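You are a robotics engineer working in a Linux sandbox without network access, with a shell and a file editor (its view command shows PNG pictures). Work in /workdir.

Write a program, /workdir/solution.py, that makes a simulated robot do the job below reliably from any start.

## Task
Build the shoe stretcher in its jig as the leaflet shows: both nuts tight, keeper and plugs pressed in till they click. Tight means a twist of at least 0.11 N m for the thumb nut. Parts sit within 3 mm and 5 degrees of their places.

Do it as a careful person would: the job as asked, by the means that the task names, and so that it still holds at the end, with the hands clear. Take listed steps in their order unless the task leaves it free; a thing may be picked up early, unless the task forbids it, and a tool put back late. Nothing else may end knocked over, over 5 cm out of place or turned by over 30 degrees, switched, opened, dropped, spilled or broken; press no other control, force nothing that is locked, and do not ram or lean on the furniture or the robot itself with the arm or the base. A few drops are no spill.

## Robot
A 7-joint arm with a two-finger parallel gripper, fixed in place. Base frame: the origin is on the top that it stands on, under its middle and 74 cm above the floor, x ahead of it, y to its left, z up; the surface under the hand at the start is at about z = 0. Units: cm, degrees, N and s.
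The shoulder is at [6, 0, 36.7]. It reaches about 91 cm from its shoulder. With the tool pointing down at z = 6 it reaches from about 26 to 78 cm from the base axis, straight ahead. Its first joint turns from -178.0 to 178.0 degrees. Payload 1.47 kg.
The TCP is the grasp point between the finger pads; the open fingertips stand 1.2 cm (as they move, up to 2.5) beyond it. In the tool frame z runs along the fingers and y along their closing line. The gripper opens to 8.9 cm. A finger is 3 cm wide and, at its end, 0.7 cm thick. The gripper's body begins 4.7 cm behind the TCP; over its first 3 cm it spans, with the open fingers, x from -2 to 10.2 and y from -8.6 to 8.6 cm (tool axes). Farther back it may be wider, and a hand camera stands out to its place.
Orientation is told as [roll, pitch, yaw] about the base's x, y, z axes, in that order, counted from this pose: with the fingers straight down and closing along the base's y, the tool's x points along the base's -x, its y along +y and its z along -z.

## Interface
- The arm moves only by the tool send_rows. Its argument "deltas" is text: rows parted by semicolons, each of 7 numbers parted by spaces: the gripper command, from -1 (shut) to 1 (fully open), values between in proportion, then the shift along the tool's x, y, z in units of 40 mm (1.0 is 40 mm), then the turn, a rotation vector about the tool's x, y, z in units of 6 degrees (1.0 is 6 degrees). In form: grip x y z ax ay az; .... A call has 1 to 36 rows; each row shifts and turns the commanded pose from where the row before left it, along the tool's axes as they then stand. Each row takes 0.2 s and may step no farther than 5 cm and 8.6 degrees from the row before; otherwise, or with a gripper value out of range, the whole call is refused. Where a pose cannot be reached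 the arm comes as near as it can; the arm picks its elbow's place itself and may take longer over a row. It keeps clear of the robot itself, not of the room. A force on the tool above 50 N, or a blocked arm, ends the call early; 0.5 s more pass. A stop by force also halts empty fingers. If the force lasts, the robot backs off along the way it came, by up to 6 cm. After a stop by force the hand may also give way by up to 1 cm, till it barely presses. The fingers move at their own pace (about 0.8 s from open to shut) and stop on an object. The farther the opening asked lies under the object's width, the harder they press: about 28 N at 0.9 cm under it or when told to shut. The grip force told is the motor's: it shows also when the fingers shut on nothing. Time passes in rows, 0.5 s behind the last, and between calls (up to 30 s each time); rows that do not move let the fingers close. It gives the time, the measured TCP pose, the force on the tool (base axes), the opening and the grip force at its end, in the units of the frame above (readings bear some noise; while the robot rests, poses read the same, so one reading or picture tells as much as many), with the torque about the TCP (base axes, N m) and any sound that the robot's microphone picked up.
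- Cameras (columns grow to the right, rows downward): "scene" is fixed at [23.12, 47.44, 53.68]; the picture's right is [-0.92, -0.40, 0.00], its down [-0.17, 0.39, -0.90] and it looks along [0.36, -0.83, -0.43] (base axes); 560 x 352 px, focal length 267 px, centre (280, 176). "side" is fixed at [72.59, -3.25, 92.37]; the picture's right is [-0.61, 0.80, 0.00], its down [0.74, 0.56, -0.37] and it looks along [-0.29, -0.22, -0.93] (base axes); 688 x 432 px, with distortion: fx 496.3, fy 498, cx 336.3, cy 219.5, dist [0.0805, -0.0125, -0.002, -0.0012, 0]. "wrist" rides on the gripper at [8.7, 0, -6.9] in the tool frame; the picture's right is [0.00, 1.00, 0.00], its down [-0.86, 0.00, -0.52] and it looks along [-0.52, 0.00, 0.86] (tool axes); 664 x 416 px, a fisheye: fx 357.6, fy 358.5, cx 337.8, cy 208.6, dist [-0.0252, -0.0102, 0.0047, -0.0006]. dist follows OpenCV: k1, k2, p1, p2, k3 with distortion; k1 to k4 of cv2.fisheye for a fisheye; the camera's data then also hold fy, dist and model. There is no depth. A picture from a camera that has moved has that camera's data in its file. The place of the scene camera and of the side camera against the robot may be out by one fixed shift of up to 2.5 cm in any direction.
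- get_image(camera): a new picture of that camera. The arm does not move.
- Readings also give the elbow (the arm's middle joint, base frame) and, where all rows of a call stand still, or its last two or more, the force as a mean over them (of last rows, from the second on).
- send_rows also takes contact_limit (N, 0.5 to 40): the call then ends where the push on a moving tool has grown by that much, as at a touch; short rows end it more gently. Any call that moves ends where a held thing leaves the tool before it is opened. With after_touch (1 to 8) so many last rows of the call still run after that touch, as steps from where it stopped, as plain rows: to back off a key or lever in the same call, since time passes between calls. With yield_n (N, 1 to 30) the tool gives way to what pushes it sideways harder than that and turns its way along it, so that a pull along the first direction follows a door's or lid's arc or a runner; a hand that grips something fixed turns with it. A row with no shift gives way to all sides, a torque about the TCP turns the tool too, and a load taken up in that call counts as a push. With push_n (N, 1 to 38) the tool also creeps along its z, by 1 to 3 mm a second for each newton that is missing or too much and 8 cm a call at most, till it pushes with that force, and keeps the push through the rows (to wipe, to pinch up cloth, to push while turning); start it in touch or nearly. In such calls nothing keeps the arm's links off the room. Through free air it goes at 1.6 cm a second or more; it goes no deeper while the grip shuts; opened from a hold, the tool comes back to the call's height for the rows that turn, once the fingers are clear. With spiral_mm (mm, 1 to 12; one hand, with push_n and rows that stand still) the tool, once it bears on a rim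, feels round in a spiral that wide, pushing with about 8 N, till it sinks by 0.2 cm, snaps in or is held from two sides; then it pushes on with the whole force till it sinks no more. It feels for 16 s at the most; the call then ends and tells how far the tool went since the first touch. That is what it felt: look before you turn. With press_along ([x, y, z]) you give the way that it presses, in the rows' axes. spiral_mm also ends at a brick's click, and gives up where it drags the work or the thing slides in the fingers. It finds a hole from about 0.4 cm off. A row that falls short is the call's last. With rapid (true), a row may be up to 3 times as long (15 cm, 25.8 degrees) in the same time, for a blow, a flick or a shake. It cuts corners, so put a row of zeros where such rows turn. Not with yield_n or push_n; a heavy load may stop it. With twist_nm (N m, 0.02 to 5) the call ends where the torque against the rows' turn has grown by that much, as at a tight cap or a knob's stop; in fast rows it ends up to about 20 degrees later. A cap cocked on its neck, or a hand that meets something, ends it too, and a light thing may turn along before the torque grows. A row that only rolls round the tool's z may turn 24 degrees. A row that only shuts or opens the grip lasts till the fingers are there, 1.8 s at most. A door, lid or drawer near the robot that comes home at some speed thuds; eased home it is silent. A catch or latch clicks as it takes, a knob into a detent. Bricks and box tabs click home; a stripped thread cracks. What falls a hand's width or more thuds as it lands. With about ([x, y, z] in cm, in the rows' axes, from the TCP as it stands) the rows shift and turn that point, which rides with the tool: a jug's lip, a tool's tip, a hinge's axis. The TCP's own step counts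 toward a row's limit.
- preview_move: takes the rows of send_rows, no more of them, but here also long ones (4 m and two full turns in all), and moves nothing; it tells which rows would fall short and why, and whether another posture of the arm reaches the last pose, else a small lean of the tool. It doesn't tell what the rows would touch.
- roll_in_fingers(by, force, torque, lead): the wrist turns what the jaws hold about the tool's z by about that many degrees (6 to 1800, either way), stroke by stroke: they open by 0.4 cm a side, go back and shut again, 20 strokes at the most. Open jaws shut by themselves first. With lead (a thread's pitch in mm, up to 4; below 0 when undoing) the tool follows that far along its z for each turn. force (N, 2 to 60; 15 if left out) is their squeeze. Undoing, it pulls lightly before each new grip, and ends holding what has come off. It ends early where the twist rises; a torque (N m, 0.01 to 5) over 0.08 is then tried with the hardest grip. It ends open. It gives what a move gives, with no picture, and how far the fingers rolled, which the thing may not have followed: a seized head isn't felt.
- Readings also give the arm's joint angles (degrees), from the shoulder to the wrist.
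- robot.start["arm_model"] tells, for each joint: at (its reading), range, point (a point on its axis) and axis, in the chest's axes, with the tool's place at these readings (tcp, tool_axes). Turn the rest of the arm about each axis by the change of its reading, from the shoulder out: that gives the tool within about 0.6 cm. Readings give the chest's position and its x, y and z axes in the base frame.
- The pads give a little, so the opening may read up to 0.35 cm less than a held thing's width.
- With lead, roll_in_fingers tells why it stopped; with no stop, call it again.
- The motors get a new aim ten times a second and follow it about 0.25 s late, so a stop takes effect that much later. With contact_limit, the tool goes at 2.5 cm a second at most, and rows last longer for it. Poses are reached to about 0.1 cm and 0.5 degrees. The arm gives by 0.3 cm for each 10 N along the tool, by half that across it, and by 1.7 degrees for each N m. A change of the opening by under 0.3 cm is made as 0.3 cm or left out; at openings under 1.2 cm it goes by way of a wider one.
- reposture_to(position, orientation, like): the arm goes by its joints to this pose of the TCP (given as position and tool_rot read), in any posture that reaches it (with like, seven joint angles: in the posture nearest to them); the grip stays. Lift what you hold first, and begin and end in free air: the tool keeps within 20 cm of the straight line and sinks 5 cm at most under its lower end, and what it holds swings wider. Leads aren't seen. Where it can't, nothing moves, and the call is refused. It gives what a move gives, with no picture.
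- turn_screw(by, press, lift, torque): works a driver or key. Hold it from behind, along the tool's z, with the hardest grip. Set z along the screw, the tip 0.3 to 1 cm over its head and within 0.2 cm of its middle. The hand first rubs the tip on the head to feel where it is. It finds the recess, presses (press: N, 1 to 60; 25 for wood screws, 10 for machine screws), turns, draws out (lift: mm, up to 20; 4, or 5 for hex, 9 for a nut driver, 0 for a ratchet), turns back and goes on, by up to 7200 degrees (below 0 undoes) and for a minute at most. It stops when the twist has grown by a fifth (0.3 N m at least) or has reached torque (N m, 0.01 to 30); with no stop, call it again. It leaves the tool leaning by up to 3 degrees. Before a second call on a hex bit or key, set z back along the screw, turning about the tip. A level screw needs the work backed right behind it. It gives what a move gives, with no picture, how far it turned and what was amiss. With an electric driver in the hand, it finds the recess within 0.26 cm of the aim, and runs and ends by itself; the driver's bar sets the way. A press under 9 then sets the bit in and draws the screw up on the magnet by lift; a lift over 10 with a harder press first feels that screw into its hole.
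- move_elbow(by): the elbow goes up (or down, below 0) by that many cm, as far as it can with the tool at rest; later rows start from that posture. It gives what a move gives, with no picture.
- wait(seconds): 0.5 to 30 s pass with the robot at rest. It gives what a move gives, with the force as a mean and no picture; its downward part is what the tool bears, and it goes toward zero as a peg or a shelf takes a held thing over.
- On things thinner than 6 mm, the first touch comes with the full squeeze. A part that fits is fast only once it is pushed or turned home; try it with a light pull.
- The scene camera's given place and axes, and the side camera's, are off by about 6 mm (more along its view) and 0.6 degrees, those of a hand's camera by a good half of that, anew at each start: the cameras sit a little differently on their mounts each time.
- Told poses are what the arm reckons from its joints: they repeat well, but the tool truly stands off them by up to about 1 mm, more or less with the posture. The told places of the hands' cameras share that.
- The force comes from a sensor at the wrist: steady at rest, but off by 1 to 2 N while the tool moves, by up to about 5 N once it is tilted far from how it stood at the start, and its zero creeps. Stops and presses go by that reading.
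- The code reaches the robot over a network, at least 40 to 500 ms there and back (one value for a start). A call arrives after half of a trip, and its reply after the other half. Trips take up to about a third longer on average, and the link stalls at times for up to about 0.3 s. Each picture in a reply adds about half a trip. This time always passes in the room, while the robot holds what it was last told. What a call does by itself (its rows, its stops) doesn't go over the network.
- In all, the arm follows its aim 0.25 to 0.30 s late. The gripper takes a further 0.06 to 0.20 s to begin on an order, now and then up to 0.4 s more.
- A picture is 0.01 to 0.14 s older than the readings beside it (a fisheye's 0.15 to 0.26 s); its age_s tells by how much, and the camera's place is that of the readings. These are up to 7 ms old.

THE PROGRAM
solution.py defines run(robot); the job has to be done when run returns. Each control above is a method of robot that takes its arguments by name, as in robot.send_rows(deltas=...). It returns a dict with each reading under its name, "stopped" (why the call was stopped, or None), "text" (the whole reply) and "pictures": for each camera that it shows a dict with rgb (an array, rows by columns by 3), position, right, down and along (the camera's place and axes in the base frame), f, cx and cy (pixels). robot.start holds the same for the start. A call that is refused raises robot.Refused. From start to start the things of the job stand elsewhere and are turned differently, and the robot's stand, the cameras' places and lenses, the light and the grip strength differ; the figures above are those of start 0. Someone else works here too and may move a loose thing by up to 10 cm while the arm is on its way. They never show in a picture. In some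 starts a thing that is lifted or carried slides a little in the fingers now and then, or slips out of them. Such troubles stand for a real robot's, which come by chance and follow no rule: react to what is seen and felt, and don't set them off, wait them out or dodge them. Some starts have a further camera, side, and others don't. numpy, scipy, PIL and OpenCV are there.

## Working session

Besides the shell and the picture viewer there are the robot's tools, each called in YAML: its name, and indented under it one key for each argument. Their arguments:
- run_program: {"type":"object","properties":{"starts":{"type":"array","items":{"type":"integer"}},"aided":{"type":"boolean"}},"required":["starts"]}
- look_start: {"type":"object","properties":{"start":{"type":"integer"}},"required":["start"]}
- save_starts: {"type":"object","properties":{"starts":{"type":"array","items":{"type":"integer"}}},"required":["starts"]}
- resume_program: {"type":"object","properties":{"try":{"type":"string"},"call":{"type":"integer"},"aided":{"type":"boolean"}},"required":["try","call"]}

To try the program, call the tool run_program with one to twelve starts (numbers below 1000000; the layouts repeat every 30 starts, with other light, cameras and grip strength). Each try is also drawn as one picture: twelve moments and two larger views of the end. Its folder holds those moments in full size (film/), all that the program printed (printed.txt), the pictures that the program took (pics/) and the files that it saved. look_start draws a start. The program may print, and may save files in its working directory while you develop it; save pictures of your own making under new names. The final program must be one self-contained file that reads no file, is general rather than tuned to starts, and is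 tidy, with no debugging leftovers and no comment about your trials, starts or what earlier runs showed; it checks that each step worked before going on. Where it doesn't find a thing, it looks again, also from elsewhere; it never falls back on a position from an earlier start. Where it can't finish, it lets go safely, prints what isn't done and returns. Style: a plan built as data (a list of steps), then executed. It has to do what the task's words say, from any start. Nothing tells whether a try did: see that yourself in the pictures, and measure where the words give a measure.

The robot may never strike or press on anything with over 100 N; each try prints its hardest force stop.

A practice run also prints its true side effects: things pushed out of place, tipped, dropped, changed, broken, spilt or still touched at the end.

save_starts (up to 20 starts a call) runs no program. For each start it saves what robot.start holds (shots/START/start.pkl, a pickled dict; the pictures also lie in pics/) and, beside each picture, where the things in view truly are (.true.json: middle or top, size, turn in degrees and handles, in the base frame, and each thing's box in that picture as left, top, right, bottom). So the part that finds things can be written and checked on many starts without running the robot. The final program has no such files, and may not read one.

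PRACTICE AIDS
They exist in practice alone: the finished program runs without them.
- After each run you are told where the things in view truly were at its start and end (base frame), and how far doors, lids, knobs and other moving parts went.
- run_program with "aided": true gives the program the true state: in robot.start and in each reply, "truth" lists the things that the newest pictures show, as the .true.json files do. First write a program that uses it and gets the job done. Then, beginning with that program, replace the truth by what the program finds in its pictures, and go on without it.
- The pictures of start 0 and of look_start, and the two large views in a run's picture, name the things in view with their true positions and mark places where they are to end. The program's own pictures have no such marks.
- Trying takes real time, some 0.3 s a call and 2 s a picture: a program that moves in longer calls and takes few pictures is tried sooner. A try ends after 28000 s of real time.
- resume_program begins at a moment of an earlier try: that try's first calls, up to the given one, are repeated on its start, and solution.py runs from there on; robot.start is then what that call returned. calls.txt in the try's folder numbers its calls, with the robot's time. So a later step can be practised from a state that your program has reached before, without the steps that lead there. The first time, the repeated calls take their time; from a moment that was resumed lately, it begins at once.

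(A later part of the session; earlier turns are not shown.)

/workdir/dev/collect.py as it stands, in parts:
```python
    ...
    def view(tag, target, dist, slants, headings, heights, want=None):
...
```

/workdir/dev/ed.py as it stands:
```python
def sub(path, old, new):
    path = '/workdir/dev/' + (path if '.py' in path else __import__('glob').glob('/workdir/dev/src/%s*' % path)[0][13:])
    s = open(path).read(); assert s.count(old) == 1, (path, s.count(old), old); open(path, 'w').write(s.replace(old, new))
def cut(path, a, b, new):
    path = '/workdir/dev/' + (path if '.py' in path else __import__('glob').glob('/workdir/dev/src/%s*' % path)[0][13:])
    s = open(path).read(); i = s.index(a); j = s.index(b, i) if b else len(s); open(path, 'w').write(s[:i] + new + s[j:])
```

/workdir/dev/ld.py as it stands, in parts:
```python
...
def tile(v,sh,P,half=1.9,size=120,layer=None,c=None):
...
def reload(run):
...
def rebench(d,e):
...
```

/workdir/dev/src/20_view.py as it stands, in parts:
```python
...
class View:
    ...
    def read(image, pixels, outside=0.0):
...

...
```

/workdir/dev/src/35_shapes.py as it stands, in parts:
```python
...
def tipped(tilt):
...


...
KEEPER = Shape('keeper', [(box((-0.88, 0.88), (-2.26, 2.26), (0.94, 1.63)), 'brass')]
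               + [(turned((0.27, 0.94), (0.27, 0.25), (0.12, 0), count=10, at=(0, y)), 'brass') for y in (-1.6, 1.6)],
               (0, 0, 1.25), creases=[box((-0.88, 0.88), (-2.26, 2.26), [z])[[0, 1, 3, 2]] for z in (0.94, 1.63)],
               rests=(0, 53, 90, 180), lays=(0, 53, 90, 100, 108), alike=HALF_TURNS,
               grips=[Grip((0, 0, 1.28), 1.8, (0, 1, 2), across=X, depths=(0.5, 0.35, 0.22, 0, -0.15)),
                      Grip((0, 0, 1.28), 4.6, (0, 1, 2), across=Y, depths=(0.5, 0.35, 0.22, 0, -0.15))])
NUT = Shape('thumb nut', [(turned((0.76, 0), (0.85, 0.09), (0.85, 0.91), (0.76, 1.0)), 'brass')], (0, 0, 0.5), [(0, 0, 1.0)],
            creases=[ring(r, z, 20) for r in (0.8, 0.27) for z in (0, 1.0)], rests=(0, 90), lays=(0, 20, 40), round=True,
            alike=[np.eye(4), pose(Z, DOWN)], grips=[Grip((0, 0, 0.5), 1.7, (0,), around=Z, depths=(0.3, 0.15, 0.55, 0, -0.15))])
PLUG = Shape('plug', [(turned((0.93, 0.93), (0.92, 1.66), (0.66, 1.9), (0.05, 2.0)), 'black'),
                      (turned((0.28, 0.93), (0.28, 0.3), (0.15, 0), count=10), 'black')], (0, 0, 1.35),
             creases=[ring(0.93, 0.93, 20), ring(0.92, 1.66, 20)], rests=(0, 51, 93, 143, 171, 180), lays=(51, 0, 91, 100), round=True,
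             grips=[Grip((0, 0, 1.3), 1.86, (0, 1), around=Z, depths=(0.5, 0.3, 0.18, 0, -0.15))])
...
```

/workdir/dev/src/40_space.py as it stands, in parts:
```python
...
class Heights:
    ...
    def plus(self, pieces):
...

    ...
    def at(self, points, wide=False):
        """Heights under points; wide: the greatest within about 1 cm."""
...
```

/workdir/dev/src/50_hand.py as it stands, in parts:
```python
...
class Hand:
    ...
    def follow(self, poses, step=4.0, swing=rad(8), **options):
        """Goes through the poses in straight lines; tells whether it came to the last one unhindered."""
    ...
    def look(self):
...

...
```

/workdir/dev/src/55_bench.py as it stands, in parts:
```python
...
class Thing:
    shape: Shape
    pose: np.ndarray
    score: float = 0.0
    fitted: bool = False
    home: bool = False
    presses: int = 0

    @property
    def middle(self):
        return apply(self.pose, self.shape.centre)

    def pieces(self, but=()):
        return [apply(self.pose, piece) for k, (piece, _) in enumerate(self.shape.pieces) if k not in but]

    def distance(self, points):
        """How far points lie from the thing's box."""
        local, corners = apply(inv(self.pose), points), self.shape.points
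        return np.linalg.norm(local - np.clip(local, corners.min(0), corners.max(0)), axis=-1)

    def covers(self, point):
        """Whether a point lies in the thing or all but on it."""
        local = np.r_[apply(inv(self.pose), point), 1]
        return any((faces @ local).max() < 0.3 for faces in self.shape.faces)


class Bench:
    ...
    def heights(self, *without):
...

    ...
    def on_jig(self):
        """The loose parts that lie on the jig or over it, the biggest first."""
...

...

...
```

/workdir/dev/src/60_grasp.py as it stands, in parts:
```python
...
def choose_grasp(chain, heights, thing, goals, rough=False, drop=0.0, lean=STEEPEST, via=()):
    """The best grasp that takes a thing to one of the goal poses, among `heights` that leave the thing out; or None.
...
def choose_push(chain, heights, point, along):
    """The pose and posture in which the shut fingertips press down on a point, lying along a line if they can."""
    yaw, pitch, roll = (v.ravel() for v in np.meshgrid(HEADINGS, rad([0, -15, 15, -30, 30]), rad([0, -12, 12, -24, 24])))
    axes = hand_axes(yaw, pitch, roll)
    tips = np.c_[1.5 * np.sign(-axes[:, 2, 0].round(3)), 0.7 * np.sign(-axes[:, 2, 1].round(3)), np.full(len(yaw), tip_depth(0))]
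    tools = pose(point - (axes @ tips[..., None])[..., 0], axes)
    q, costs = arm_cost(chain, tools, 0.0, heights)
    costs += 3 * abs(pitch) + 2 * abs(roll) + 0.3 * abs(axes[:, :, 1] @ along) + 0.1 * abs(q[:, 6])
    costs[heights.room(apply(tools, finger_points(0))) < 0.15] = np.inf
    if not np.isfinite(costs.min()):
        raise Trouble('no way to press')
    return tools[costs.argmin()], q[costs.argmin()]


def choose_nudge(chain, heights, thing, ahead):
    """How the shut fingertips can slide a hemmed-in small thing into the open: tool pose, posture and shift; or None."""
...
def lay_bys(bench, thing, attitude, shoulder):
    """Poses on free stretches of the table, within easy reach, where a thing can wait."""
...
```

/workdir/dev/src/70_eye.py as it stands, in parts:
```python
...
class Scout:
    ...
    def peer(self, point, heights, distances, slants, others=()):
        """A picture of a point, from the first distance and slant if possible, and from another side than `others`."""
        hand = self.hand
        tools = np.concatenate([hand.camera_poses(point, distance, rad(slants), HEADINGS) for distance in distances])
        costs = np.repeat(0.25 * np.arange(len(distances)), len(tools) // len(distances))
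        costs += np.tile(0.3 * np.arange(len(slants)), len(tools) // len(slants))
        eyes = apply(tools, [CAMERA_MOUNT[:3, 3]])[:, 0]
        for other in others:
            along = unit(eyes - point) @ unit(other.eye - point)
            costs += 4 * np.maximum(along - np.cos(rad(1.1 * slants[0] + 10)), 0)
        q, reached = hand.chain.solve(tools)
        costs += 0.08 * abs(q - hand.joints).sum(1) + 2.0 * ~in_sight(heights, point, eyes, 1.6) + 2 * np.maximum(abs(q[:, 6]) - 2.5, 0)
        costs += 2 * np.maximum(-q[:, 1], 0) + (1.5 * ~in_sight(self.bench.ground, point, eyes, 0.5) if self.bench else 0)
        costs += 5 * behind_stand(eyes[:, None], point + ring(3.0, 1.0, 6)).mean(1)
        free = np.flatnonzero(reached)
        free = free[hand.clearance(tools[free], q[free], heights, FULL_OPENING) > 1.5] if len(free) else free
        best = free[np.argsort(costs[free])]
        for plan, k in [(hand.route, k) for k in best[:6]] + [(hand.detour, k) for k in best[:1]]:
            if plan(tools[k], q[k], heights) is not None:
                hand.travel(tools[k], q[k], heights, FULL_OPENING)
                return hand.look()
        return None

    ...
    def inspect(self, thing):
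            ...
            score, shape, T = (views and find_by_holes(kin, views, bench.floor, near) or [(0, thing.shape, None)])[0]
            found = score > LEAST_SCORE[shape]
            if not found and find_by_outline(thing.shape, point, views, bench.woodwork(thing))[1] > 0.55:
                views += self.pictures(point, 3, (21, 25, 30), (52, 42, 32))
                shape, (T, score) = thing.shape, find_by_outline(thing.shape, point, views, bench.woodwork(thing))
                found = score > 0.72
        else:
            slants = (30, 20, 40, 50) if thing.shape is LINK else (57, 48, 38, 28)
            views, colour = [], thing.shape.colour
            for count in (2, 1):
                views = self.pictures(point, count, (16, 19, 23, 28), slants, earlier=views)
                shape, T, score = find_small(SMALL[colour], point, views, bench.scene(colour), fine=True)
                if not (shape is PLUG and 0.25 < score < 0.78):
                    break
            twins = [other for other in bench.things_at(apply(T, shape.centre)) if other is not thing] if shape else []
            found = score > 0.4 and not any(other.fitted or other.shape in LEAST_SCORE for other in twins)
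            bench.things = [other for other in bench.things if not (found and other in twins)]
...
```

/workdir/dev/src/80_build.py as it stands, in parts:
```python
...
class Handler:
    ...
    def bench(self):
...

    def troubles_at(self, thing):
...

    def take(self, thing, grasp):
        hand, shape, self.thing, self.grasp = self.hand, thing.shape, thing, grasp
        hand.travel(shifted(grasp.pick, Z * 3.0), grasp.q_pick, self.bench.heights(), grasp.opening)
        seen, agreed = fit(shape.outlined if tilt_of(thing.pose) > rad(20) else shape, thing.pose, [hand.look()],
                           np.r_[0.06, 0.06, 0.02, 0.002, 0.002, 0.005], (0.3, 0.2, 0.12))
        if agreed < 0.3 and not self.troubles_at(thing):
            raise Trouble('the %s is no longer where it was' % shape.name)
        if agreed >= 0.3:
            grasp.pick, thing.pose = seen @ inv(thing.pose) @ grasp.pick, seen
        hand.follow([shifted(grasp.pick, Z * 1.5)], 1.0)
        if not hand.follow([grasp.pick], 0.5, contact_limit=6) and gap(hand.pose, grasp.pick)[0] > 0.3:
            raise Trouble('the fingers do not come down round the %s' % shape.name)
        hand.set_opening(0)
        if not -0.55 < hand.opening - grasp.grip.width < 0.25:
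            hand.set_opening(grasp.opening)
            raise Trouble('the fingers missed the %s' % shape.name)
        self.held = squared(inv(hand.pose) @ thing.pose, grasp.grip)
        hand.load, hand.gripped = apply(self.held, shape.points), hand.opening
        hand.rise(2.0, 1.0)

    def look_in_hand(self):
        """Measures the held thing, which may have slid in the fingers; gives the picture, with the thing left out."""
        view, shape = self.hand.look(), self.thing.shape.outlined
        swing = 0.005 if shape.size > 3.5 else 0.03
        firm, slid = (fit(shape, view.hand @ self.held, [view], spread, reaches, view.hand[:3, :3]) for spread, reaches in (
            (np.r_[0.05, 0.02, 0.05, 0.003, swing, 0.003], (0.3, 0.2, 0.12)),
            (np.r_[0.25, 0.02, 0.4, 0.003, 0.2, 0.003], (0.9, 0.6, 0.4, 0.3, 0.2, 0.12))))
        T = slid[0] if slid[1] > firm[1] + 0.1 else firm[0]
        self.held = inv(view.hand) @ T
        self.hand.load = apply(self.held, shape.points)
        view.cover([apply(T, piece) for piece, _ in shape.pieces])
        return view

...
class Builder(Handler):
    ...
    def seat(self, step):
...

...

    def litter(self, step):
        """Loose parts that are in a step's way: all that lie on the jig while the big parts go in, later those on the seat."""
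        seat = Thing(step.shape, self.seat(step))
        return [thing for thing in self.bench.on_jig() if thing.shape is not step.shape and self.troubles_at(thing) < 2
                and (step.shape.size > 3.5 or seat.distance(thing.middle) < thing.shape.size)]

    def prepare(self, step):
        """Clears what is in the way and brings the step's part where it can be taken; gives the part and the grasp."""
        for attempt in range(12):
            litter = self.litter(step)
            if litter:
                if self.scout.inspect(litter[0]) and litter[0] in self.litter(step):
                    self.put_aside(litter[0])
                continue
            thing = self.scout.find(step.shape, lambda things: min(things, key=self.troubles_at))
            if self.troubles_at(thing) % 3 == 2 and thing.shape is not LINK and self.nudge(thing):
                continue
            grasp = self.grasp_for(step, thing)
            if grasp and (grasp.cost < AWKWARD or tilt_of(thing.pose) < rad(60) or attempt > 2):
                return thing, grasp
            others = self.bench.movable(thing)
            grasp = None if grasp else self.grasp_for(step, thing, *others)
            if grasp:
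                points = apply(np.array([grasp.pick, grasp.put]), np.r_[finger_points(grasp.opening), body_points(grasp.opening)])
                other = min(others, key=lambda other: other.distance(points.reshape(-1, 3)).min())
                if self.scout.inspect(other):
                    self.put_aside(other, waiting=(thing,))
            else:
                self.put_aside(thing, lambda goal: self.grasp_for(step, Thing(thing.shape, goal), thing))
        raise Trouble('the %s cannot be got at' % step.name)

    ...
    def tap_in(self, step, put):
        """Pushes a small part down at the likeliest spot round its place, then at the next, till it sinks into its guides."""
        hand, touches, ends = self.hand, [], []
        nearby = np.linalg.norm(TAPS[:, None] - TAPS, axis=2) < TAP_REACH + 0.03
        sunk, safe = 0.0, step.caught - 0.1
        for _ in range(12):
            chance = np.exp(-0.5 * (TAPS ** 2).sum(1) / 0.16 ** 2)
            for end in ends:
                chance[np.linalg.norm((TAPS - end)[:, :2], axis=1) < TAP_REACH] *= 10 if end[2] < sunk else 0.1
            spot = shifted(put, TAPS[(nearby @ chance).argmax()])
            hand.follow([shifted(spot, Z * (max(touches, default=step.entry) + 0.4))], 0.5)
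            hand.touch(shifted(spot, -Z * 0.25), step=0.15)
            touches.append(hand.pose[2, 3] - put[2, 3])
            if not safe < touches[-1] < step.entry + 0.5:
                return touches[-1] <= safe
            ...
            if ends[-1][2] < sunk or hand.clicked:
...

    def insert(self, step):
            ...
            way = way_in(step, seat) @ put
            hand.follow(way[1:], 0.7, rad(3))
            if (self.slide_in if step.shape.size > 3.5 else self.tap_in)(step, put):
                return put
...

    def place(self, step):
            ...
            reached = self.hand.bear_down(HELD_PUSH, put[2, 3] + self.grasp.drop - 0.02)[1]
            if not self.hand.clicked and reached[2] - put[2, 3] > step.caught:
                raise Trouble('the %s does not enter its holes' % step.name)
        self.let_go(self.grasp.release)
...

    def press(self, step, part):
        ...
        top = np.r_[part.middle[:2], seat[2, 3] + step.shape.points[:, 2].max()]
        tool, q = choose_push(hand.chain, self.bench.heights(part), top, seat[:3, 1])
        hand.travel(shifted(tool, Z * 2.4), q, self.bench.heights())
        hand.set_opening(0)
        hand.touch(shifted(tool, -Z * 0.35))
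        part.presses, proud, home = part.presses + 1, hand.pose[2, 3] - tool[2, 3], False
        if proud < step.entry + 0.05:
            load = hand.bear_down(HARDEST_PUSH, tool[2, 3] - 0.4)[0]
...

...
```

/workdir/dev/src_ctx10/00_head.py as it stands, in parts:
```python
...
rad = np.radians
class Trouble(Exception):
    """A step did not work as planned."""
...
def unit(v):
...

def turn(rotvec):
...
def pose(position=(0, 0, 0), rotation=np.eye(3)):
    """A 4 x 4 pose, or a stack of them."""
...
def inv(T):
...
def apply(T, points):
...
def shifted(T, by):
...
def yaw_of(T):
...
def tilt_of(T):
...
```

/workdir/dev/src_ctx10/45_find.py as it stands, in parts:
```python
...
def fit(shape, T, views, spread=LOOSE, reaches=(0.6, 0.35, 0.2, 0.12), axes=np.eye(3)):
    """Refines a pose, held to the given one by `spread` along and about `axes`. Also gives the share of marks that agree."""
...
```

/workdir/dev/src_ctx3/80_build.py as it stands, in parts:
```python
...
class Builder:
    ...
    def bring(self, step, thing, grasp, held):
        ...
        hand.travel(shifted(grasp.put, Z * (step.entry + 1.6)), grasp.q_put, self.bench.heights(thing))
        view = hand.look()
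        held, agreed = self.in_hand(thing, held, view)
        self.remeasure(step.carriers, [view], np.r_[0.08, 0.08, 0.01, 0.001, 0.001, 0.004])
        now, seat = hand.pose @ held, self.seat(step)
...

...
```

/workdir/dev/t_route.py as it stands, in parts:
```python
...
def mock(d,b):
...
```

```bash
cd /workdir/dev; export OMP_NUM_THREADS=1; python - <<'E'
from ed import *
sub('55','''    presses: int = 0
''','''    presses: int = 0
    doubts: tuple = ()  # pictures that did not bear out the pose
''')
sub('80','''        seen, agreed = fit(shape.outlined if tilt_of(thing.pose) > rad(20) else shape, thing.pose, [hand.look()],
''','''        view = hand.look()
        seen, agreed = fit(shape.outlined if tilt_of(thing.pose) > rad(20) else shape, thing.pose, [view],
''')
sub('80','''        if agreed >= 0.3:
''','''        if agreed < 0.62 and shape in (PLUG, NUT, KEEPER) and not thing.doubts:
            thing.doubts, self.thing = (view,), None
            raise Trouble('the %s does not lie as it seemed to' % shape.name)
        if agreed >= 0.3:
''')
sub('80','''        hand.follow([shifted(grasp.pick, Z * 1.5)], 1.0)
''','''        thing.doubts = ()
        hand.follow([shifted(grasp.pick, Z * 1.5)], 1.0)
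''')
sub('70','views, colour = [], thing.shape.colour','views, colour = thing.doubts, thing.shape.colour')
sub('70','''            costs += 4 * np.maximum(along - np.cos(rad(1.1 * slants[0] + 10)), 0)
''','''            opposite = -unit(eyes - point)[:, :2] @ unit(other.eye - point)[:2]
            costs += 4 * np.maximum(along - np.cos(rad(1.1 * slants[0] + 10)), 0) + 4 * np.maximum(opposite - 0.3, 0)
''')
sub('80','''        T = slid[0] if slid[1] > firm[1] + 0.1 else firm[0]
''','''        nearer = np.subtract(*(np.linalg.norm(apply(T, shape.centre) - view.eye) for T, _ in (firm, slid)))
        T, agreed = slid if slid[1] > firm[1] + 0.1 and (nearer < 0.2 or shape.size > 3.5) else firm
        if agreed < 0.33 and self.thing.shape is PLUG and not self.troubled:
            raise Trouble('the %s does not sit in the fingers as planned' % shape.name)
''')
E
./sm 024 025 026 027 028 029 030 031 | grep "noclick" | grep -v "PRESS T[-0-9.]* [0-9]*N\* | chk" | cut -c1-260; ./sm 024 025 026 027 028 029 030 031 | grep -c "noclick"; ./sm 024 025 026 027 028 029 030 031 | grep -c "^.\(instep\|front\)P\|^keeper"; grep -h -A2 "> insert .*plug" ../runs/02[4-9]*/log.txt ../runs/03*/log.txt | grep -o "agreed [0-9.]*" | sort | uniq -c | head -14 | tr '\n' ' '
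```

```text
LfrontP#563: l63/30 HAND[-0.05, -0.18, -0.13] t1 T0.77>0.51 @[-0.01, 0.02] 29N noclick 0.17 PRESS T- 0N noclick -0.02 !!the left front plug is not home | chk [0.54, 0.18, 1.18] a0.05
RinstepP#446: gone(plug) ASIDE(plug t180) T- l69/25 HAND[0.03, -0.0, -0.13] t4 T0.80>0.58 @[-0.02, 0.07] 25N noclick -0.00 PRESS T0.52 46N noclick 0.48 !!the right instep plug is not home | chk [-0.18, 0.07, 0.29] a0.80
RinstepP#524: PRESS T0.47 46N noclick 0.47 | chk [-0.18, 0.13, 0.24] a0.83
RfrontP#412: l45/20 HAND[0.14, -0.06, -0.07] t94 T0.99>0.98 T0.98>0.98 T1.00>0.99 T0.99>0.98 T0.97>0.96 T0.97>0.99 T0.96>0.91 T0.91>0.88 @[-0.01, -0.23] 29N noclick 0.56 PRESS T0.86 42N noclick 1.08 !!the right front plug is not home | chk [-0.51, -0.56, 0.48]
RfrontP#445: gone(plug) ASIDE(plug t180) T0.03 ASIDE(plug t171) T0.30 l68/25 T0.77>0.58 @[0.08, 0.05] 28N noclick 0.11 PRESS T0.98 38N noclick 0.45 !!the right front plug is not home | chk [-0.85, -0.66, 0.35] a0.82
LfrontP#483: ASIDE(plug t171) T- l11/20 HAND[0.13, 0.24, -0.24] t111 T0.74>0.74 T0.74>0.73 T0.75>0.74 T0.72>0.71 T0.75>0.75 T0.70>0.70 T0.74>0.73 T0.71>0.71 T0.73>0.73 T0.74>0.71 T0.73>0.72 T0.73>0.73 HAND[0.16, 0.3, -0.28] t112 T0.70>0.69 T0.71>0.71 T0.68>0.6
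LfrontP#700: PRESS T0.81 45N noclick 0.74 !!the left front plug is not home | chk [0.19, -0.16, 0.46] a0.58
LfrontP#724: l15/15 T1.12>1.00 FORCE56#756 @[-0.78, 0.04] -24N noclick 0.65 !!the left front plug does not enter its holes T- 
RfrontP#906: l41/10 HAND[-0.13, 0.09, -0.38] t130 T0.71>0.70 T0.69>0.67 T0.67>0.66 T0.69>0.68 T0.67>0.66 T0.67>0.66 T0.69>0.68 T0.68>0.68 T0.62 @[-0.1, -0.26] 30N noclick 0.12 PRESS T0.91 43N noclick 1.10 !!the right front plug is not home | chk [-0.96, 0.07, 
RinstepP#343: l15/15 HAND[0.23, 0.58, 0.23] t0 T1.22>1.22 T1.23>1.22 T1.21>1.21 T1.23>1.23 T1.19>1.19 T1.20>1.20 T1.22>1.22 T1.21>1.21 T1.21>1.20 T1.21>1.20 T1.19>1.18 T1.23>1.22 HAND[0.73, 1.31, 1.1] t3 T1.40 FORCE52#469>1.26 @[-2.22, -0.82] -24N noclick -0.3
LinstepP#315: l23/15 HAND[0.09, -0.15, -0.22] t95 T0.64>0.63 T0.66>0.65 T0.65>0.64 T0.63>0.63 T0.66>0.65 T0.63>0.62 @[-0.02, -0.27] 25N noclick -0.00 PRESS T0.76 43N noclick 0.88 !!the left instep plug is not home | chk [0.03, -0.02, 0.44] a0.63
LinstepP#394: PRESS T0.70 44N noclick 0.82 !!the left instep plug is not home | chk [-0.02, -0.08, 0.54] a0.68
LinstepP#418: ASIDE(plug t93) T0.11 ASIDE(plug t51) T-0.03 l20/30 FORCE60#474 T0.97>0.84 @[-0.04, 0.27] 30N noclick 0.37 PRESS !!no way to press 
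106
322
      1 agreed 0.23       1 agreed 0.35       1 agreed 0.38       1 agreed 0.39       1 agreed 0.40       1 agreed 0.47       1 agreed 0.48       1 agreed 0.51       1 agreed 0.53       2 agreed 0.55       1 agreed 0.56       1 agreed 0.59       3 agreed 0.60       1 agreed 0.61 
```

```bash
cd /workdir/dev; export OMP_NUM_THREADS=1; python - <<'E'
from ed import *
sub('80','if agreed < 0.33 and self.thing.shape is PLUG and not self.troubled:','if agreed < 0.5 and self.thing.shape is PLUG and not self.troubles_at(self.thing):')
sub('80','''            if not self.hand.clicked and reached[2] - put[2, 3] > step.caught:
''','''            off = reached - put[:3, 3]
            if not self.hand.clicked and (off[2] > step.caught or np.linalg.norm(off[:2]) > 0.6):
''')
sub('60','''    """The pose and posture in which the shut fingertips press down on a point, lying along a line if they can."""''','''    """The pose and posture in which the shut fingertips press down on a point, lying along a line if they can; or None."""''')
sub('60','''    if not np.isfinite(costs.min()):
        raise Trouble('no way to press')
    return tools[costs.argmin()], q[costs.argmin()]
''','''    return (tools[costs.argmin()], q[costs.argmin()]) if np.isfinite(costs.min()) else None
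''')
sub('80','''        tool, q = choose_push(hand.chain, self.bench.heights(part), top, seat[:3, 1])
''','''        push, part.presses = choose_push(hand.chain, self.bench.heights(part), top, seat[:3, 1]), part.presses + 1
        if push is None:
            return False
        tool, q = push
''')
sub('80','''        part.presses, proud, home = part.presses + 1, hand.pose[2, 3] - tool[2, 3], False
''','''        proud, home = hand.pose[2, 3] - tool[2, 3], False
''')
sub('80','''        seat = Thing(step.shape, self.seat(step))
        return [thing for thing in self.bench.on_jig() if thing.shape is not step.shape and self.troubles_at(thing) < 2
                and (step.shape.size > 3.5 or seat.distance(thing.middle) < thing.shape.size)]
''','''        return [thing for thing in self.bench.on_jig() if thing.shape is not step.shape and self.troubles_at(thing) < 2
                and (step.shape.size > 3.5 or self.on_seat(step, thing))]
''')
sub('80','''    def litter(self, step):''','''    def on_seat(self, step, thing):
        return Thing(step.shape, self.seat(step)).distance(thing.middle) < thing.shape.size

    def litter(self, step):''')
sub('80','''lambda things: min(things, key=self.troubles_at))''','''lambda things: min(things, key=lambda t: self.troubles_at(t) - 3 * self.on_seat(step, t)))''')
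sub('80','''            hand.follow(way[1:], 0.7, rad(3))
''','''            hand.follow(way[1:], 0.7, rad(3), contact_limit=8)
''')
sub('80','''step.entry) + 0.4))], 0.5)
''','''step.entry) + 0.4))], 0.5, contact_limit=8)
''')
E
grep -n "FORCE" -o <(./sm 029 030 031) | wc -l; grep -h "passed its limit" ../runs/029*/log.txt ../runs/03*/log.txt | cut -c1-250
cat > t_x.py <<'E'
import sys; sys.argv=['x']
exec(open('/workdir/dev/t_route.py').read())
vs,d=reload('031_start62'); es=[e for e in d['events'] if e['name']=='inspect']
for e in es[-12:]:
    b,me=rebench(d,e); print(e['view'],me.shape.name,apply(inv(b.jig),me.middle),np.degrees(tilt_of(me.pose)).round(),np.degrees(yaw_of(inv(b.jig)@me.pose)).round())
H=b.heights(me); J=b.jig
for y in np.arange(4,-4.1,-.5): print('%4.1f'%y,' '.join('%3.1f'%H.at(apply(J,np.array([x,y,0.]))) for x in np.arange(2,16,.5)))
E
python t_x.py
```

```text
13
    #405 send_rows {} p[22.4, 32.74, 4.18] q[ 73  29  -6 131  -7  38 -15] F[1.4, 2.7, 4.9] M[-0.03, 0.14, -0.05] w0.00 stopped in row 1: the force on the tool passed its limit at 50 N (the readings are from after the stop) 
    #247 send_rows {'contact_limit': 3.0} p[36.07, -1.26, 6.61] q[ 12  12 -13 158  -5  13 -38] F[-0.5, 0.5, 0.7] M[-0.12, 0.0, 0.03] w1.80 stopped in row 12: the force on the tool passed its limit at 50 N (the readings are from after the stop) 
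    #693 send_rows {} p[38.2, -0.12, 8.35] q[  0   8   0 159  -1  10  47] F[0.0, -0.7, 1.4] M[0.07, -0.03, -0.02] w0.00 stopped in row 2: the force on the tool passed its limit at 50 N (the readings are from after the stop) 
  #756 send_rows {} p[37.09, 0.13, 8.27] q[-26  12  33 155 102   1  39] F[1.1, -0.2, 3.8] M[-0.19, -0.01, -0.04] w1.85 stopped in row 6: the force on the tool passed its limit at 56 N (the readings are from after the stop) 
    #712 send_rows {} p[43.4, -34.86, 18.33] q[-29  13 -13 133  58  20  98] F[-0.9, 1.4, 0.3] M[-0.18, -0.09, -0.05] w8.88 stopped in row 27: the force on the tool passed its limit at 67 N (the readings are from after the stop) 
    #715 send_rows {} p[43.85, -35.02, 16.63] q[-28  16 -14 131  72  19  85] F[0.6, 1.0, -0.5] M[-0.12, 0.06, -0.07] w8.88 stopped in row 25: the force on the tool passed its limit at 108 N (the readings are from after the stop) 
    #718 send_rows {} p[42.52, -35.59, 14.3] q[-27  19 -13 131  74  13  84] F[-0.4, 2.3, 3.1] M[-0.25, 0.14, -0.07] w8.83 stopped in row 26: the force on the tool passed its limit at 68 N (the readings are from after the stop) 
    #721 send_rows {} p[42.55, -35.58, 14.29] q[-26  19 -14 131  76  13  82] F[-1.6, 3.6, 5.3] M[-0.4, 0.2, -0.12] w8.83 stopped in row 27: the force on the tool passed its limit at 58 N (the readings are from after the stop) 
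    #724 send_rows {} p[42.74, -35.77, 14.15] q[-26  20 -14 131  77  11  82] F[-1.2, 3.5, 5.3] M[-0.42, 0.2, -0.09] w8.83 stopped in row 28: the force on the tool passed its limit at 70 N (the readings are from after the stop) 
    #727 send_rows {} p[42.53, -35.91, 14.15] q[-26  20 -14 131  75  11  83] F[-0.8, 3.5, 5.3] M[-0.42, 0.22, -0.11] w8.83 stopped in row 28: the force on the tool passed its limit at 75 N (the readings are from after the stop) 
    #469 send_rows {} p[43.07, 12.52, 7.99] q[ 13  18   5 143 -19  20 -23] F[-3.2, -0.8, 3.0] M[0.09, -0.28, 0.04] w1.84 stopped in row 11: the force on the tool passed its limit at 52 N (the readings are from after the stop) 
    #221 send_rows {'contact_limit': 3.0} p[19.5, -31.22, 6.55] q[-52  15 -11 154  10  11 -72] F[-0.3, -0.9, -0.3] M[0.14, -0.05, 0.0] w1.80 stopped in row 14: the force on the tool passed its limit at 50 N (the readings are from after the stop) 
    #474 send_rows {} p[22.39, -22.97, 8.82] q[-69  19  19 140 -18  53  -2] F[0.0, -0.9, 2.0] M[0.09, -0.1, -0.07] w1.88 stopped in row 3: the force on the tool passed its limit at 60 N (the readings are from after the stop) 
88 plug [ 8.754 -1.852  4.855] 51.0 -75.0
93 plug [-15.984  19.069   1.035] 93.0 170.0
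99 plug [ 8.886 -0.064  3.793] 171.0 -86.0
104 plug [ 8.801 -0.134  3.838] 51.0 -177.0
109 plug [ 8.827 -0.059  3.85 ] 143.0 -109.0
114 plug [ 8.792 -0.11   3.931] 51.0 -176.0
119 plug [ 8.941 -0.135  3.809] 143.0 -164.0
124 plug [ 8.739 -0.11   3.961] 51.0 -169.0
129 plug [ 8.763 -0.162  3.905] 51.0 -173.0
134 plug [ 8.788 -0.095  3.984] 51.0 -177.0
139 plug [ 8.792 -0.138  3.947] 51.0 -175.0
144 plug [ 8.794 -0.133  3.902] 51.0 -178.0
 4.0 1.6 1.2 1.2 5.2 5.2 5.2 5.2 5.2 5.2 5.2 5.2 5.2 3.8 3.8 3.8 3.8 3.8 3.8 3.8 3.8 3.8 1.2 1.6 1.6 1.6 1.6 1.6 1.6
 3.5 3.8 5.2 5.2 5.2 5.2 5.2 5.2 5.2 5.2 5.2 5.2 5.2 3.8 3.8 5.1 3.8 3.8 3.8 3.8 3.8 3.8 3.8 3.8 1.6 1.6 1.6 1.6 1.6
 3.0 3.8 5.2 5.2 6.5 6.5 5.2 5.2 5.2 5.2 5.2 5.2 5.2 3.8 5.1 5.1 5.1 3.8 3.8 3.8 3.8 3.8 4.4 3.8 3.8 1.6 1.6 1.6 1.6
 2.5 3.8 5.2 6.5 6.5 6.5 6.5 5.2 5.2 5.2 5.2 5.2 5.2 3.8 5.1 5.1 5.1 3.8 3.8 3.8 3.8 5.4 5.4 5.4 3.8 3.8 1.6 1.6 1.6
 2.0 3.8 5.2 6.5 6.5 6.5 6.5 5.2 5.2 5.2 5.2 5.2 5.2 3.8 5.1 5.1 5.1 3.8 3.8 3.8 5.4 5.4 5.5 5.4 3.8 3.8 3.8 1.6 1.6
 1.5 3.8 5.2 6.5 6.5 6.5 6.5 5.2 5.2 5.2 5.2 5.2 5.2 3.8 3.8 3.8 3.8 3.8 3.8 3.8 4.4 5.4 5.4 4.4 3.8 3.8 3.8 1.2 1.6
 1.0 3.8 5.2 5.2 5.2 5.2 5.2 5.2 5.2 5.2 5.2 5.2 5.2 3.8 3.8 3.8 3.8 3.8 3.8 3.8 4.4 4.4 4.4 4.4 3.8 3.8 3.8 3.8 1.6
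 0.5 1.6 1.6 1.6 1.6 1.6 1.6 1.6 1.6 1.6 1.6 1.6 1.6 1.6 1.6 1.6 1.6 1.6 1.6 1.6 4.4 4.4 4.4 4.4 1.6 1.6 1.6 1.6 1.6
 0.0 1.6 1.6 1.6 1.6 1.6 1.6 1.6 1.6 1.6 1.6 1.6 1.6 1.6 1.6 1.6 1.6 1.6 1.6 1.6 4.4 4.4 4.4 4.4 1.6 1.6 1.6 1.6 1.6
-0.5 1.6 1.6 1.6 1.6 1.6 1.6 1.6 1.6 1.6 1.6 1.6 1.6 1.6 1.6 1.6 1.6 1.6 1.6 1.6 4.4 4.4 4.4 4.4 1.6 1.6 1.6 1.6 1.6
-1.0 3.8 5.2 5.2 5.2 5.2 5.2 5.2 5.2 5.2 5.2 5.2 5.2 3.8 3.8 3.8 3.8 3.8 3.8 3.8 4.4 4.4 4.4 4.4 3.8 3.8 3.8 3.8 1.6
-1.5 5.2 5.2 5.2 6.5 6.5 5.2 5.2 5.2 5.2 5.2 5.2 5.2 3.8 3.8 3.8 3.8 3.8 3.8 3.8 4.4 5.4 5.4 4.4 3.8 3.8 3.8 1.6 1.6
-2.0 3.8 5.2 6.5 6.5 6.5 6.5 5.2 5.2 5.2 5.2 5.2 5.2 3.8 3.8 3.8 3.8 3.8 3.8 3.8 5.4 5.4 5.5 5.4 3.8 3.8 3.8 1.6 1.6
-2.5 3.8 5.2 6.5 6.5 6.5 6.5 5.2 5.2 5.2 5.2 5.2 5.2 3.8 3.8 3.8 3.8 3.8 3.8 3.8 5.4 5.4 5.4 5.4 3.8 3.8 1.6 1.6 1.6
-3.0 3.8 5.2 5.2 6.5 6.5 5.2 5.2 5.2 5.2 5.2 5.2 5.2 3.8 3.8 3.8 3.8 3.8 3.8 3.8 3.8 5.4 5.4 3.8 3.8 1.6 1.6 1.6 1.6
-3.5 3.8 5.2 5.2 5.2 5.2 5.2 5.2 5.2 5.2 5.2 5.2 5.2 3.8 3.8 3.8 3.8 3.8 3.8 3.8 3.8 3.8 3.8 3.8 1.6 1.6 1.6 1.6 1.6
-4.0 1.6 1.2 5.2 5.2 5.2 5.2 5.2 5.2 5.2 5.2 5.2 5.2 3.8 3.8 3.8 3.8 3.8 3.8 3.8 3.8 3.8 1.6 1.6 1.6 1.6 1.6 1.6 1.6
```

```bash
cd /workdir/dev; sed -n 1,100p src/35_shapes.py
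```

```text
# ---------------------------------------------------------------- the things' shapes

@dataclass
class Grip:
    """A place to pinch a thing. The jaws close along `across`, or in any direction square to `around`.

    The fingertips reach one of `depths` beyond the centre. A `rough` grip only serves to shift the thing.
    """
    centre: tuple
    width: float
    pieces: tuple
    across: np.ndarray = None
    around: np.ndarray = None
    depths: tuple = (0.6, 0.4, 0.25)
    rough: float = 0.0


@dataclass(eq=False)
class Shape:
    """Convex pieces with the colour that outlines them, dark holes that face up, and points of known colour.

    `rests` are the tilts at which it may be found lying, `lays` those at which it is best let go on the way to upright:
    degrees about its y, or else rotation vectors. Wooden pieces have no colour.
    """
    name: str
    pieces: list
    centre: tuple
    holes: np.ndarray = field(default_factory=lambda: np.zeros((0, 3)))
    samples: list = field(default_factory=list)
    grips: list = field(default_factory=list)
    creases: list = field(default_factory=list)
    rests: tuple = (0,)
    lays: tuple = (0,)
    round: bool = False
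    alike: list = field(default_factory=lambda: [np.eye(4)])

    def __post_init__(self):
        self.centre, self.holes = np.array(self.centre, float), np.array(self.holes, float)
        self.points = np.concatenate([piece for piece, _ in self.pieces])
        self.size = np.linalg.norm(self.points - self.centre, axis=1).max()
        self.colour = self.pieces[0][1]

    @cached_property
    def outlined(self):
        """The same shape, with its wood as a colour."""
        return self if self.colour else replace(self, pieces=[(piece, colour or 'timber') for piece, colour in self.pieces])

    @cached_property
    def faces(self):
        """The face planes of each piece."""
        return [np.unique(ConvexHull(piece).equations.round(4), axis=0) for piece, _ in self.pieces]


def tipped(tilt):
    return turn(rad(tilt * Y if np.isscalar(tilt) else tilt))


HALF_TURNS = [np.eye(4), flat(0, 0, 0, np.pi)]


def lying(*levels, count=16):
    """A round piece about the x axis, from (radius, x) pairs."""
    return turned(*levels, count=count)[:, [2, 0, 1]]


def toe_shape(side):
    """A toe half; its rounded side faces side * y."""
    def section(x, top):
        width = np.interp(x, [-8.25, 0.5, 2.1, 3.7, 4.7, 5.7, 6.75, 7.45, 8.25], [2.6, 3.55, 3.6, 3.47, 3.29, 2.95, 2.35, 1.66, 0.4])
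        return [(x, side * (y - 1.8), z) for y, z in
                [(0, 0), (width, 0), (width, top - 1.2), (0.88 * width, top - 0.35), (0.62 * width, top), (0, top)]]

    def loft(*stations):
        return np.concatenate([section(x, top) for x, top in stations]), None

    profile = [(-8.25, 0), (-8.25, 2.6), (-4.75, 2.6), (-4.75, 4.0), (-1.35, 4.0), (0.75, 2.6), (6.95, 2.6), (8.25, 1.8), (8.25, 0)]
    mirror = np.array([1, side, 1])
    stud = np.array([5.55, -0.5, 0]) * mirror
    top = np.r_[box((-7.6, -5.4), (-1.3, -0.2), [2.6]), box((-4.1, -1.9), (-1.3, 0), [4.0]), box((1.2, 3.4, 4.6), (-1.3, 0.6), [2.6])]
    return Shape('toe half', [loft((-8.25, 2.6), (0.5, 2.6), (2.1, 2.6), (3.7, 2.6), (4.7, 2.6), (5.7, 2.6), (6.95, 2.6), (8.25, 1.8)),
                              loft((-4.75, 4.0), (-1.35, 4.0), (0.75, 2.6)),
                              (turned((0.21, 2.6), (0.21, 4.3), count=8, at=stud), 'steel')],
                 (-0.7, -0.2 * side, 1.5), np.array([(-3.03, -0.49, 4.07), (-6.43, -0.59, 2.67), (2.17, -0.1, 2.67)]) * mirror,
                 [(top * mirror, 'wood', 1.0)],
                 [Grip((2.0, 0, 1.25), 3.6, (0, 1), across=Y),
                  Grip((-2.6, -0.15 * side, 1.6), 3.3, (0, 1), across=Y, rough=0.3),
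                  Grip((-6.0, -0.35 * side, 1.3), 3.0, (0, 1), across=Y, rough=1.5),
                  Grip(stud + Z * 3.6, 0.42, (2,), around=Z, rough=3.0)]
                 + [Grip((x, y * side, 1.4), width, (0, 1), across=turn(X * rad(roll)) @ Y, rough=4 + abs(roll) / 5)
                    for x, y, width in ((-6.0, -0.35, 3.25), (2.0, 0, 3.85)) for roll in (-20, -10, 10, 20)]
                 + [Grip((x, y * side, top / 2), top, (0, 1), across=Z, depths=(0.8, 0.5), rough=0.1 * abs(x + 1))
                    for x, top, outer in ((-3.0, 4.0, 0.3), (2.9, 2.6, 0.5), (-6.6, 2.6, 0.1)) for y in (outer, -1.2)],
                 creases=[np.array([(x, -1.8 * side, z) for x, z in profile])],
                 rests=[X * roll for roll in (0, 90, -90, 180)], lays=[X * side * roll for roll in (0, 37, -39, 128, -132)])


def heel_shape():
    back = ring(2.7, 0, 24)[6:19]
    top = box((-1.3, -0.2, 2.1), (-1.9, -1.1, 1.1, 1.9), [4.5])
    sole = np.r_[back, [(2.7, -2.7, 0), (2.7, 2.7, 0)]]
```

```bash
cd /workdir/dev; export OMP_NUM_THREADS=1; cat > t_x.py <<'E'
import sys; sys.argv=['x']
exec(open('/workdir/dev/t_route.py').read())
def slices(piece,T,step=0.3):
    faces=ConvexHull(piece).equations; P=apply(T,piece); out=[]
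    hull=ConvexHull(P); E=np.concatenate([hull.simplices[:,[0,1]],hull.simplices[:,[1,2]],hull.simplices[:,[0,2]]]); a,b=P[E[:,0]],P[E[:,1]]
    for z in np.arange(P[:,2].max()-step,P[:,2].min(),-step):
        cross=(a[:,2]-z)*(b[:,2]-z)<0; s=((z-a[cross,2])/(b[cross,2]-a[cross,2]))[:,None]
        out.append(np.r_[P[P[:,2]>=z],a[cross]+s*(b[cross]-a[cross])]*(1,1,0)+Z*(z+step))
    return out
def exact(b,me):
    return b.fixtures.plus([s for t in b.things if t is not me for p,_ in t.shape.pieces for s in slices(p,t.pose)])
rng=np.random.default_rng(0)
vs,d=reload('031_start62'); e=[e for e in d['events'] if e['name']=='inspect'][-1]
b,me=rebench(d,e); B,h=mock(d,b); J=b.jig
for spot,tilt,yaw in [((8.8,-.1,3.9),25,180),((8.8,-.1,3.9),25,90),((6.5,0,4.3),10,0),((4,0,5.3),10,0),((10.2,0,3.9),20,0),((10.3,-2.3,4.7),93,40),((8.4,-1.9,4.8),51,-75),((0.5,0,5.6),93,10),((0.5,2.6,4.7),93,80),((14.3,0,3.9),20,0),((-3.5,1.2,2.5),93,10),((-6,-1.2,2.4),51,100),((6,5.2,2.55),93,0)]:
    R=turn(Z*rad(yaw))@tipped(tilt); me.pose=J@pose(np.array(spot)-R@PLUG.centre,R); out=[]
    for H in (b.heights(me),exact(b,me)):
        g=None
        for att in [tipped(0),tipped(51),R]:
            g=g or choose_grasp(h.chain,H,me,lay_bys(b,me,att,h.chain.shoulder),rough=True)
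        out.append('c%.1f'%g.cost if g else 'nudge' if choose_nudge(h.chain,H,me,yaw_of(J)) else '-')
    print(spot,tilt,yaw,out,flush=True)
E
timeout 560 python t_x.py
```

```text
Traceback (most recent call last):
  File "/workdir/dev/t_x.py", line 17, in <module>
    for H in (b.heights(me),exact(b,me)):
                            ~~~~~^^^^^^
  File "/workdir/dev/t_x.py", line 11, in exact
    return b.fixtures.plus([s for t in b.things if t is not me for p,_ in t.shape.pieces for s in slices(p,t.pose)])
                                                                                                  ~~~~~~^^^^^^^^^^
  File "/workdir/dev/t_x.py", line 4, in slices
    faces=ConvexHull(piece).equations; P=apply(T,piece); out=[]
          ~~~~~~~~~~^^^^^^^
  File "scipy/spatial/_qhull.pyx", line 2492, in scipy.spatial._qhull.ConvexHull.__init__
  File "scipy/spatial/_qhull.pyx", line 356, in scipy.spatial._qhull._Qhull.__init__
scipy.spatial._qhull.QhullError: QH6154 Qhull precision error: Initial simplex is flat (facet 1 is coplanar with the interior point)

While executing:  | qhull i Qt
Options selected for Qhull 2020.2.r 2020/08/31:
  run-id 796458340  incidence  Qtriangulate  _pre-merge  _zero-centrum
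  _max-width 5.8  Error-roundoff 1.2e-14  _one-merge 8.4e-14
  _near-inside 4.2e-13  Visible-distance 2.4e-14  U-max-coplanar 2.4e-14
  Width-outside 4.8e-14  _wide-facet 1.4e-13  _maxoutside 9.6e-14

The input to qhull appears to be less than 3 dimensional, or a
computation has overflowed.

Qhull could not construct a clearly convex simplex from points:
- p1(v4):   9.2  -2.9   0.6
- p3(v3):    11   2.9   0.6
- p2(v2):    11  -2.9   0.6
- p0(v1):     8 -0.85   0.6

The center point is coplanar with a facet, or a vertex is coplanar
with a neighboring facet.  The maximum round off error for
computing distances is 1.2e-14.  The center point, facets and distances
to the center point are as follows:

center point    9.713  -0.9375      0.6

facet p3 p2 p0 distance=    0
facet p1 p2 p0 distance=    0
facet p1 p3 p0 distance=    0
facet p1 p3 p2 distance=    0

These points either have a maximum or minimum x-coordinate, or
they maximize the determinant for k coordinates.  Trial points
are first selected from points that maximize a coordinate.

The min and max coordinates for each dimension are:
  0:         8      10.8  difference=  2.8
  1:      -2.9       2.9  difference=  5.8
  2:       0.6       0.6  difference=    0

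If the input should be full dimensional, you have several options that
may determine an initial simplex:
  - use 'QJ'  to joggle the input and make it full dimensional
  - use 'QbB' to scale the points to the unit cube
  - use 'QR0' to randomly rotate the input for different maximum points
  - use 'Qs'  to search all points for the initial simplex
  - use 'En'  to specify a maximum roundoff error less than 1.2e-14.
  - trace execution with 'T3' to see the determinant for each point.

If the input is lower dimensional:
  - use 'QJ' to joggle the input and make it full dimensional
  - use 'Qbk:0Bk:0' to delete coordinate k from the input.  You should
    pick the coordinate with the least range.  The hull will have the
    correct topology.
  - determine the flat containing the points, rotate the points
    into a coordinate plane, and delete the other coordinates.
  - add one or more points to make the input full dimensional.
```

```bash
cd /workdir/dev; export OMP_NUM_THREADS=1; python - <<'E'
s=open('t_x.py').read()
i=s.index('    faces=Conv'); j=s.index('    for z in')
s=s[:i]+"    P=apply(T,piece); out=[]; a,b=np.repeat(P,len(P),0),np.tile(P,(len(P),1))\n"+s[j:]
s=s.replace("np.arange(P[:,2].max()-step,P[:,2].min(),-step)","np.arange(P[:,2].max()-step,P[:,2].min()-step,-step)")
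open('t_x.py','w').write(s)
E
timeout 560 python t_x.py 2>&1 | tail -14
```

```text
(8.8, -0.1, 3.9) 25 180 ['-', '-']
(8.8, -0.1, 3.9) 25 90 ['-', 'c8.7']
(6.5, 0, 4.3) 10 0 ['-', '-']
(4, 0, 5.3) 10 0 ['c8.0', 'c6.8']
(10.2, 0, 3.9) 20 0 ['-', '-']
(10.3, -2.3, 4.7) 93 40 ['c6.9', 'c6.4']
(8.4, -1.9, 4.8) 51 -75 ['nudge', 'c3.2']
(0.5, 0, 5.6) 93 10 ['c3.9', 'c3.9']
(0.5, 2.6, 4.7) 93 80 ['-', '-']
(14.3, 0, 3.9) 20 0 ['c5.7', 'c3.2']
(-3.5, 1.2, 2.5) 93 10 ['-', '-']
(-6, -1.2, 2.4) 51 100 ['c8.0', 'c7.8']
(6, 5.2, 2.55) 93 0 ['nudge', 'nudge']
```

```bash
cd /workdir/dev; ./mk
```

```text
(no output)
```

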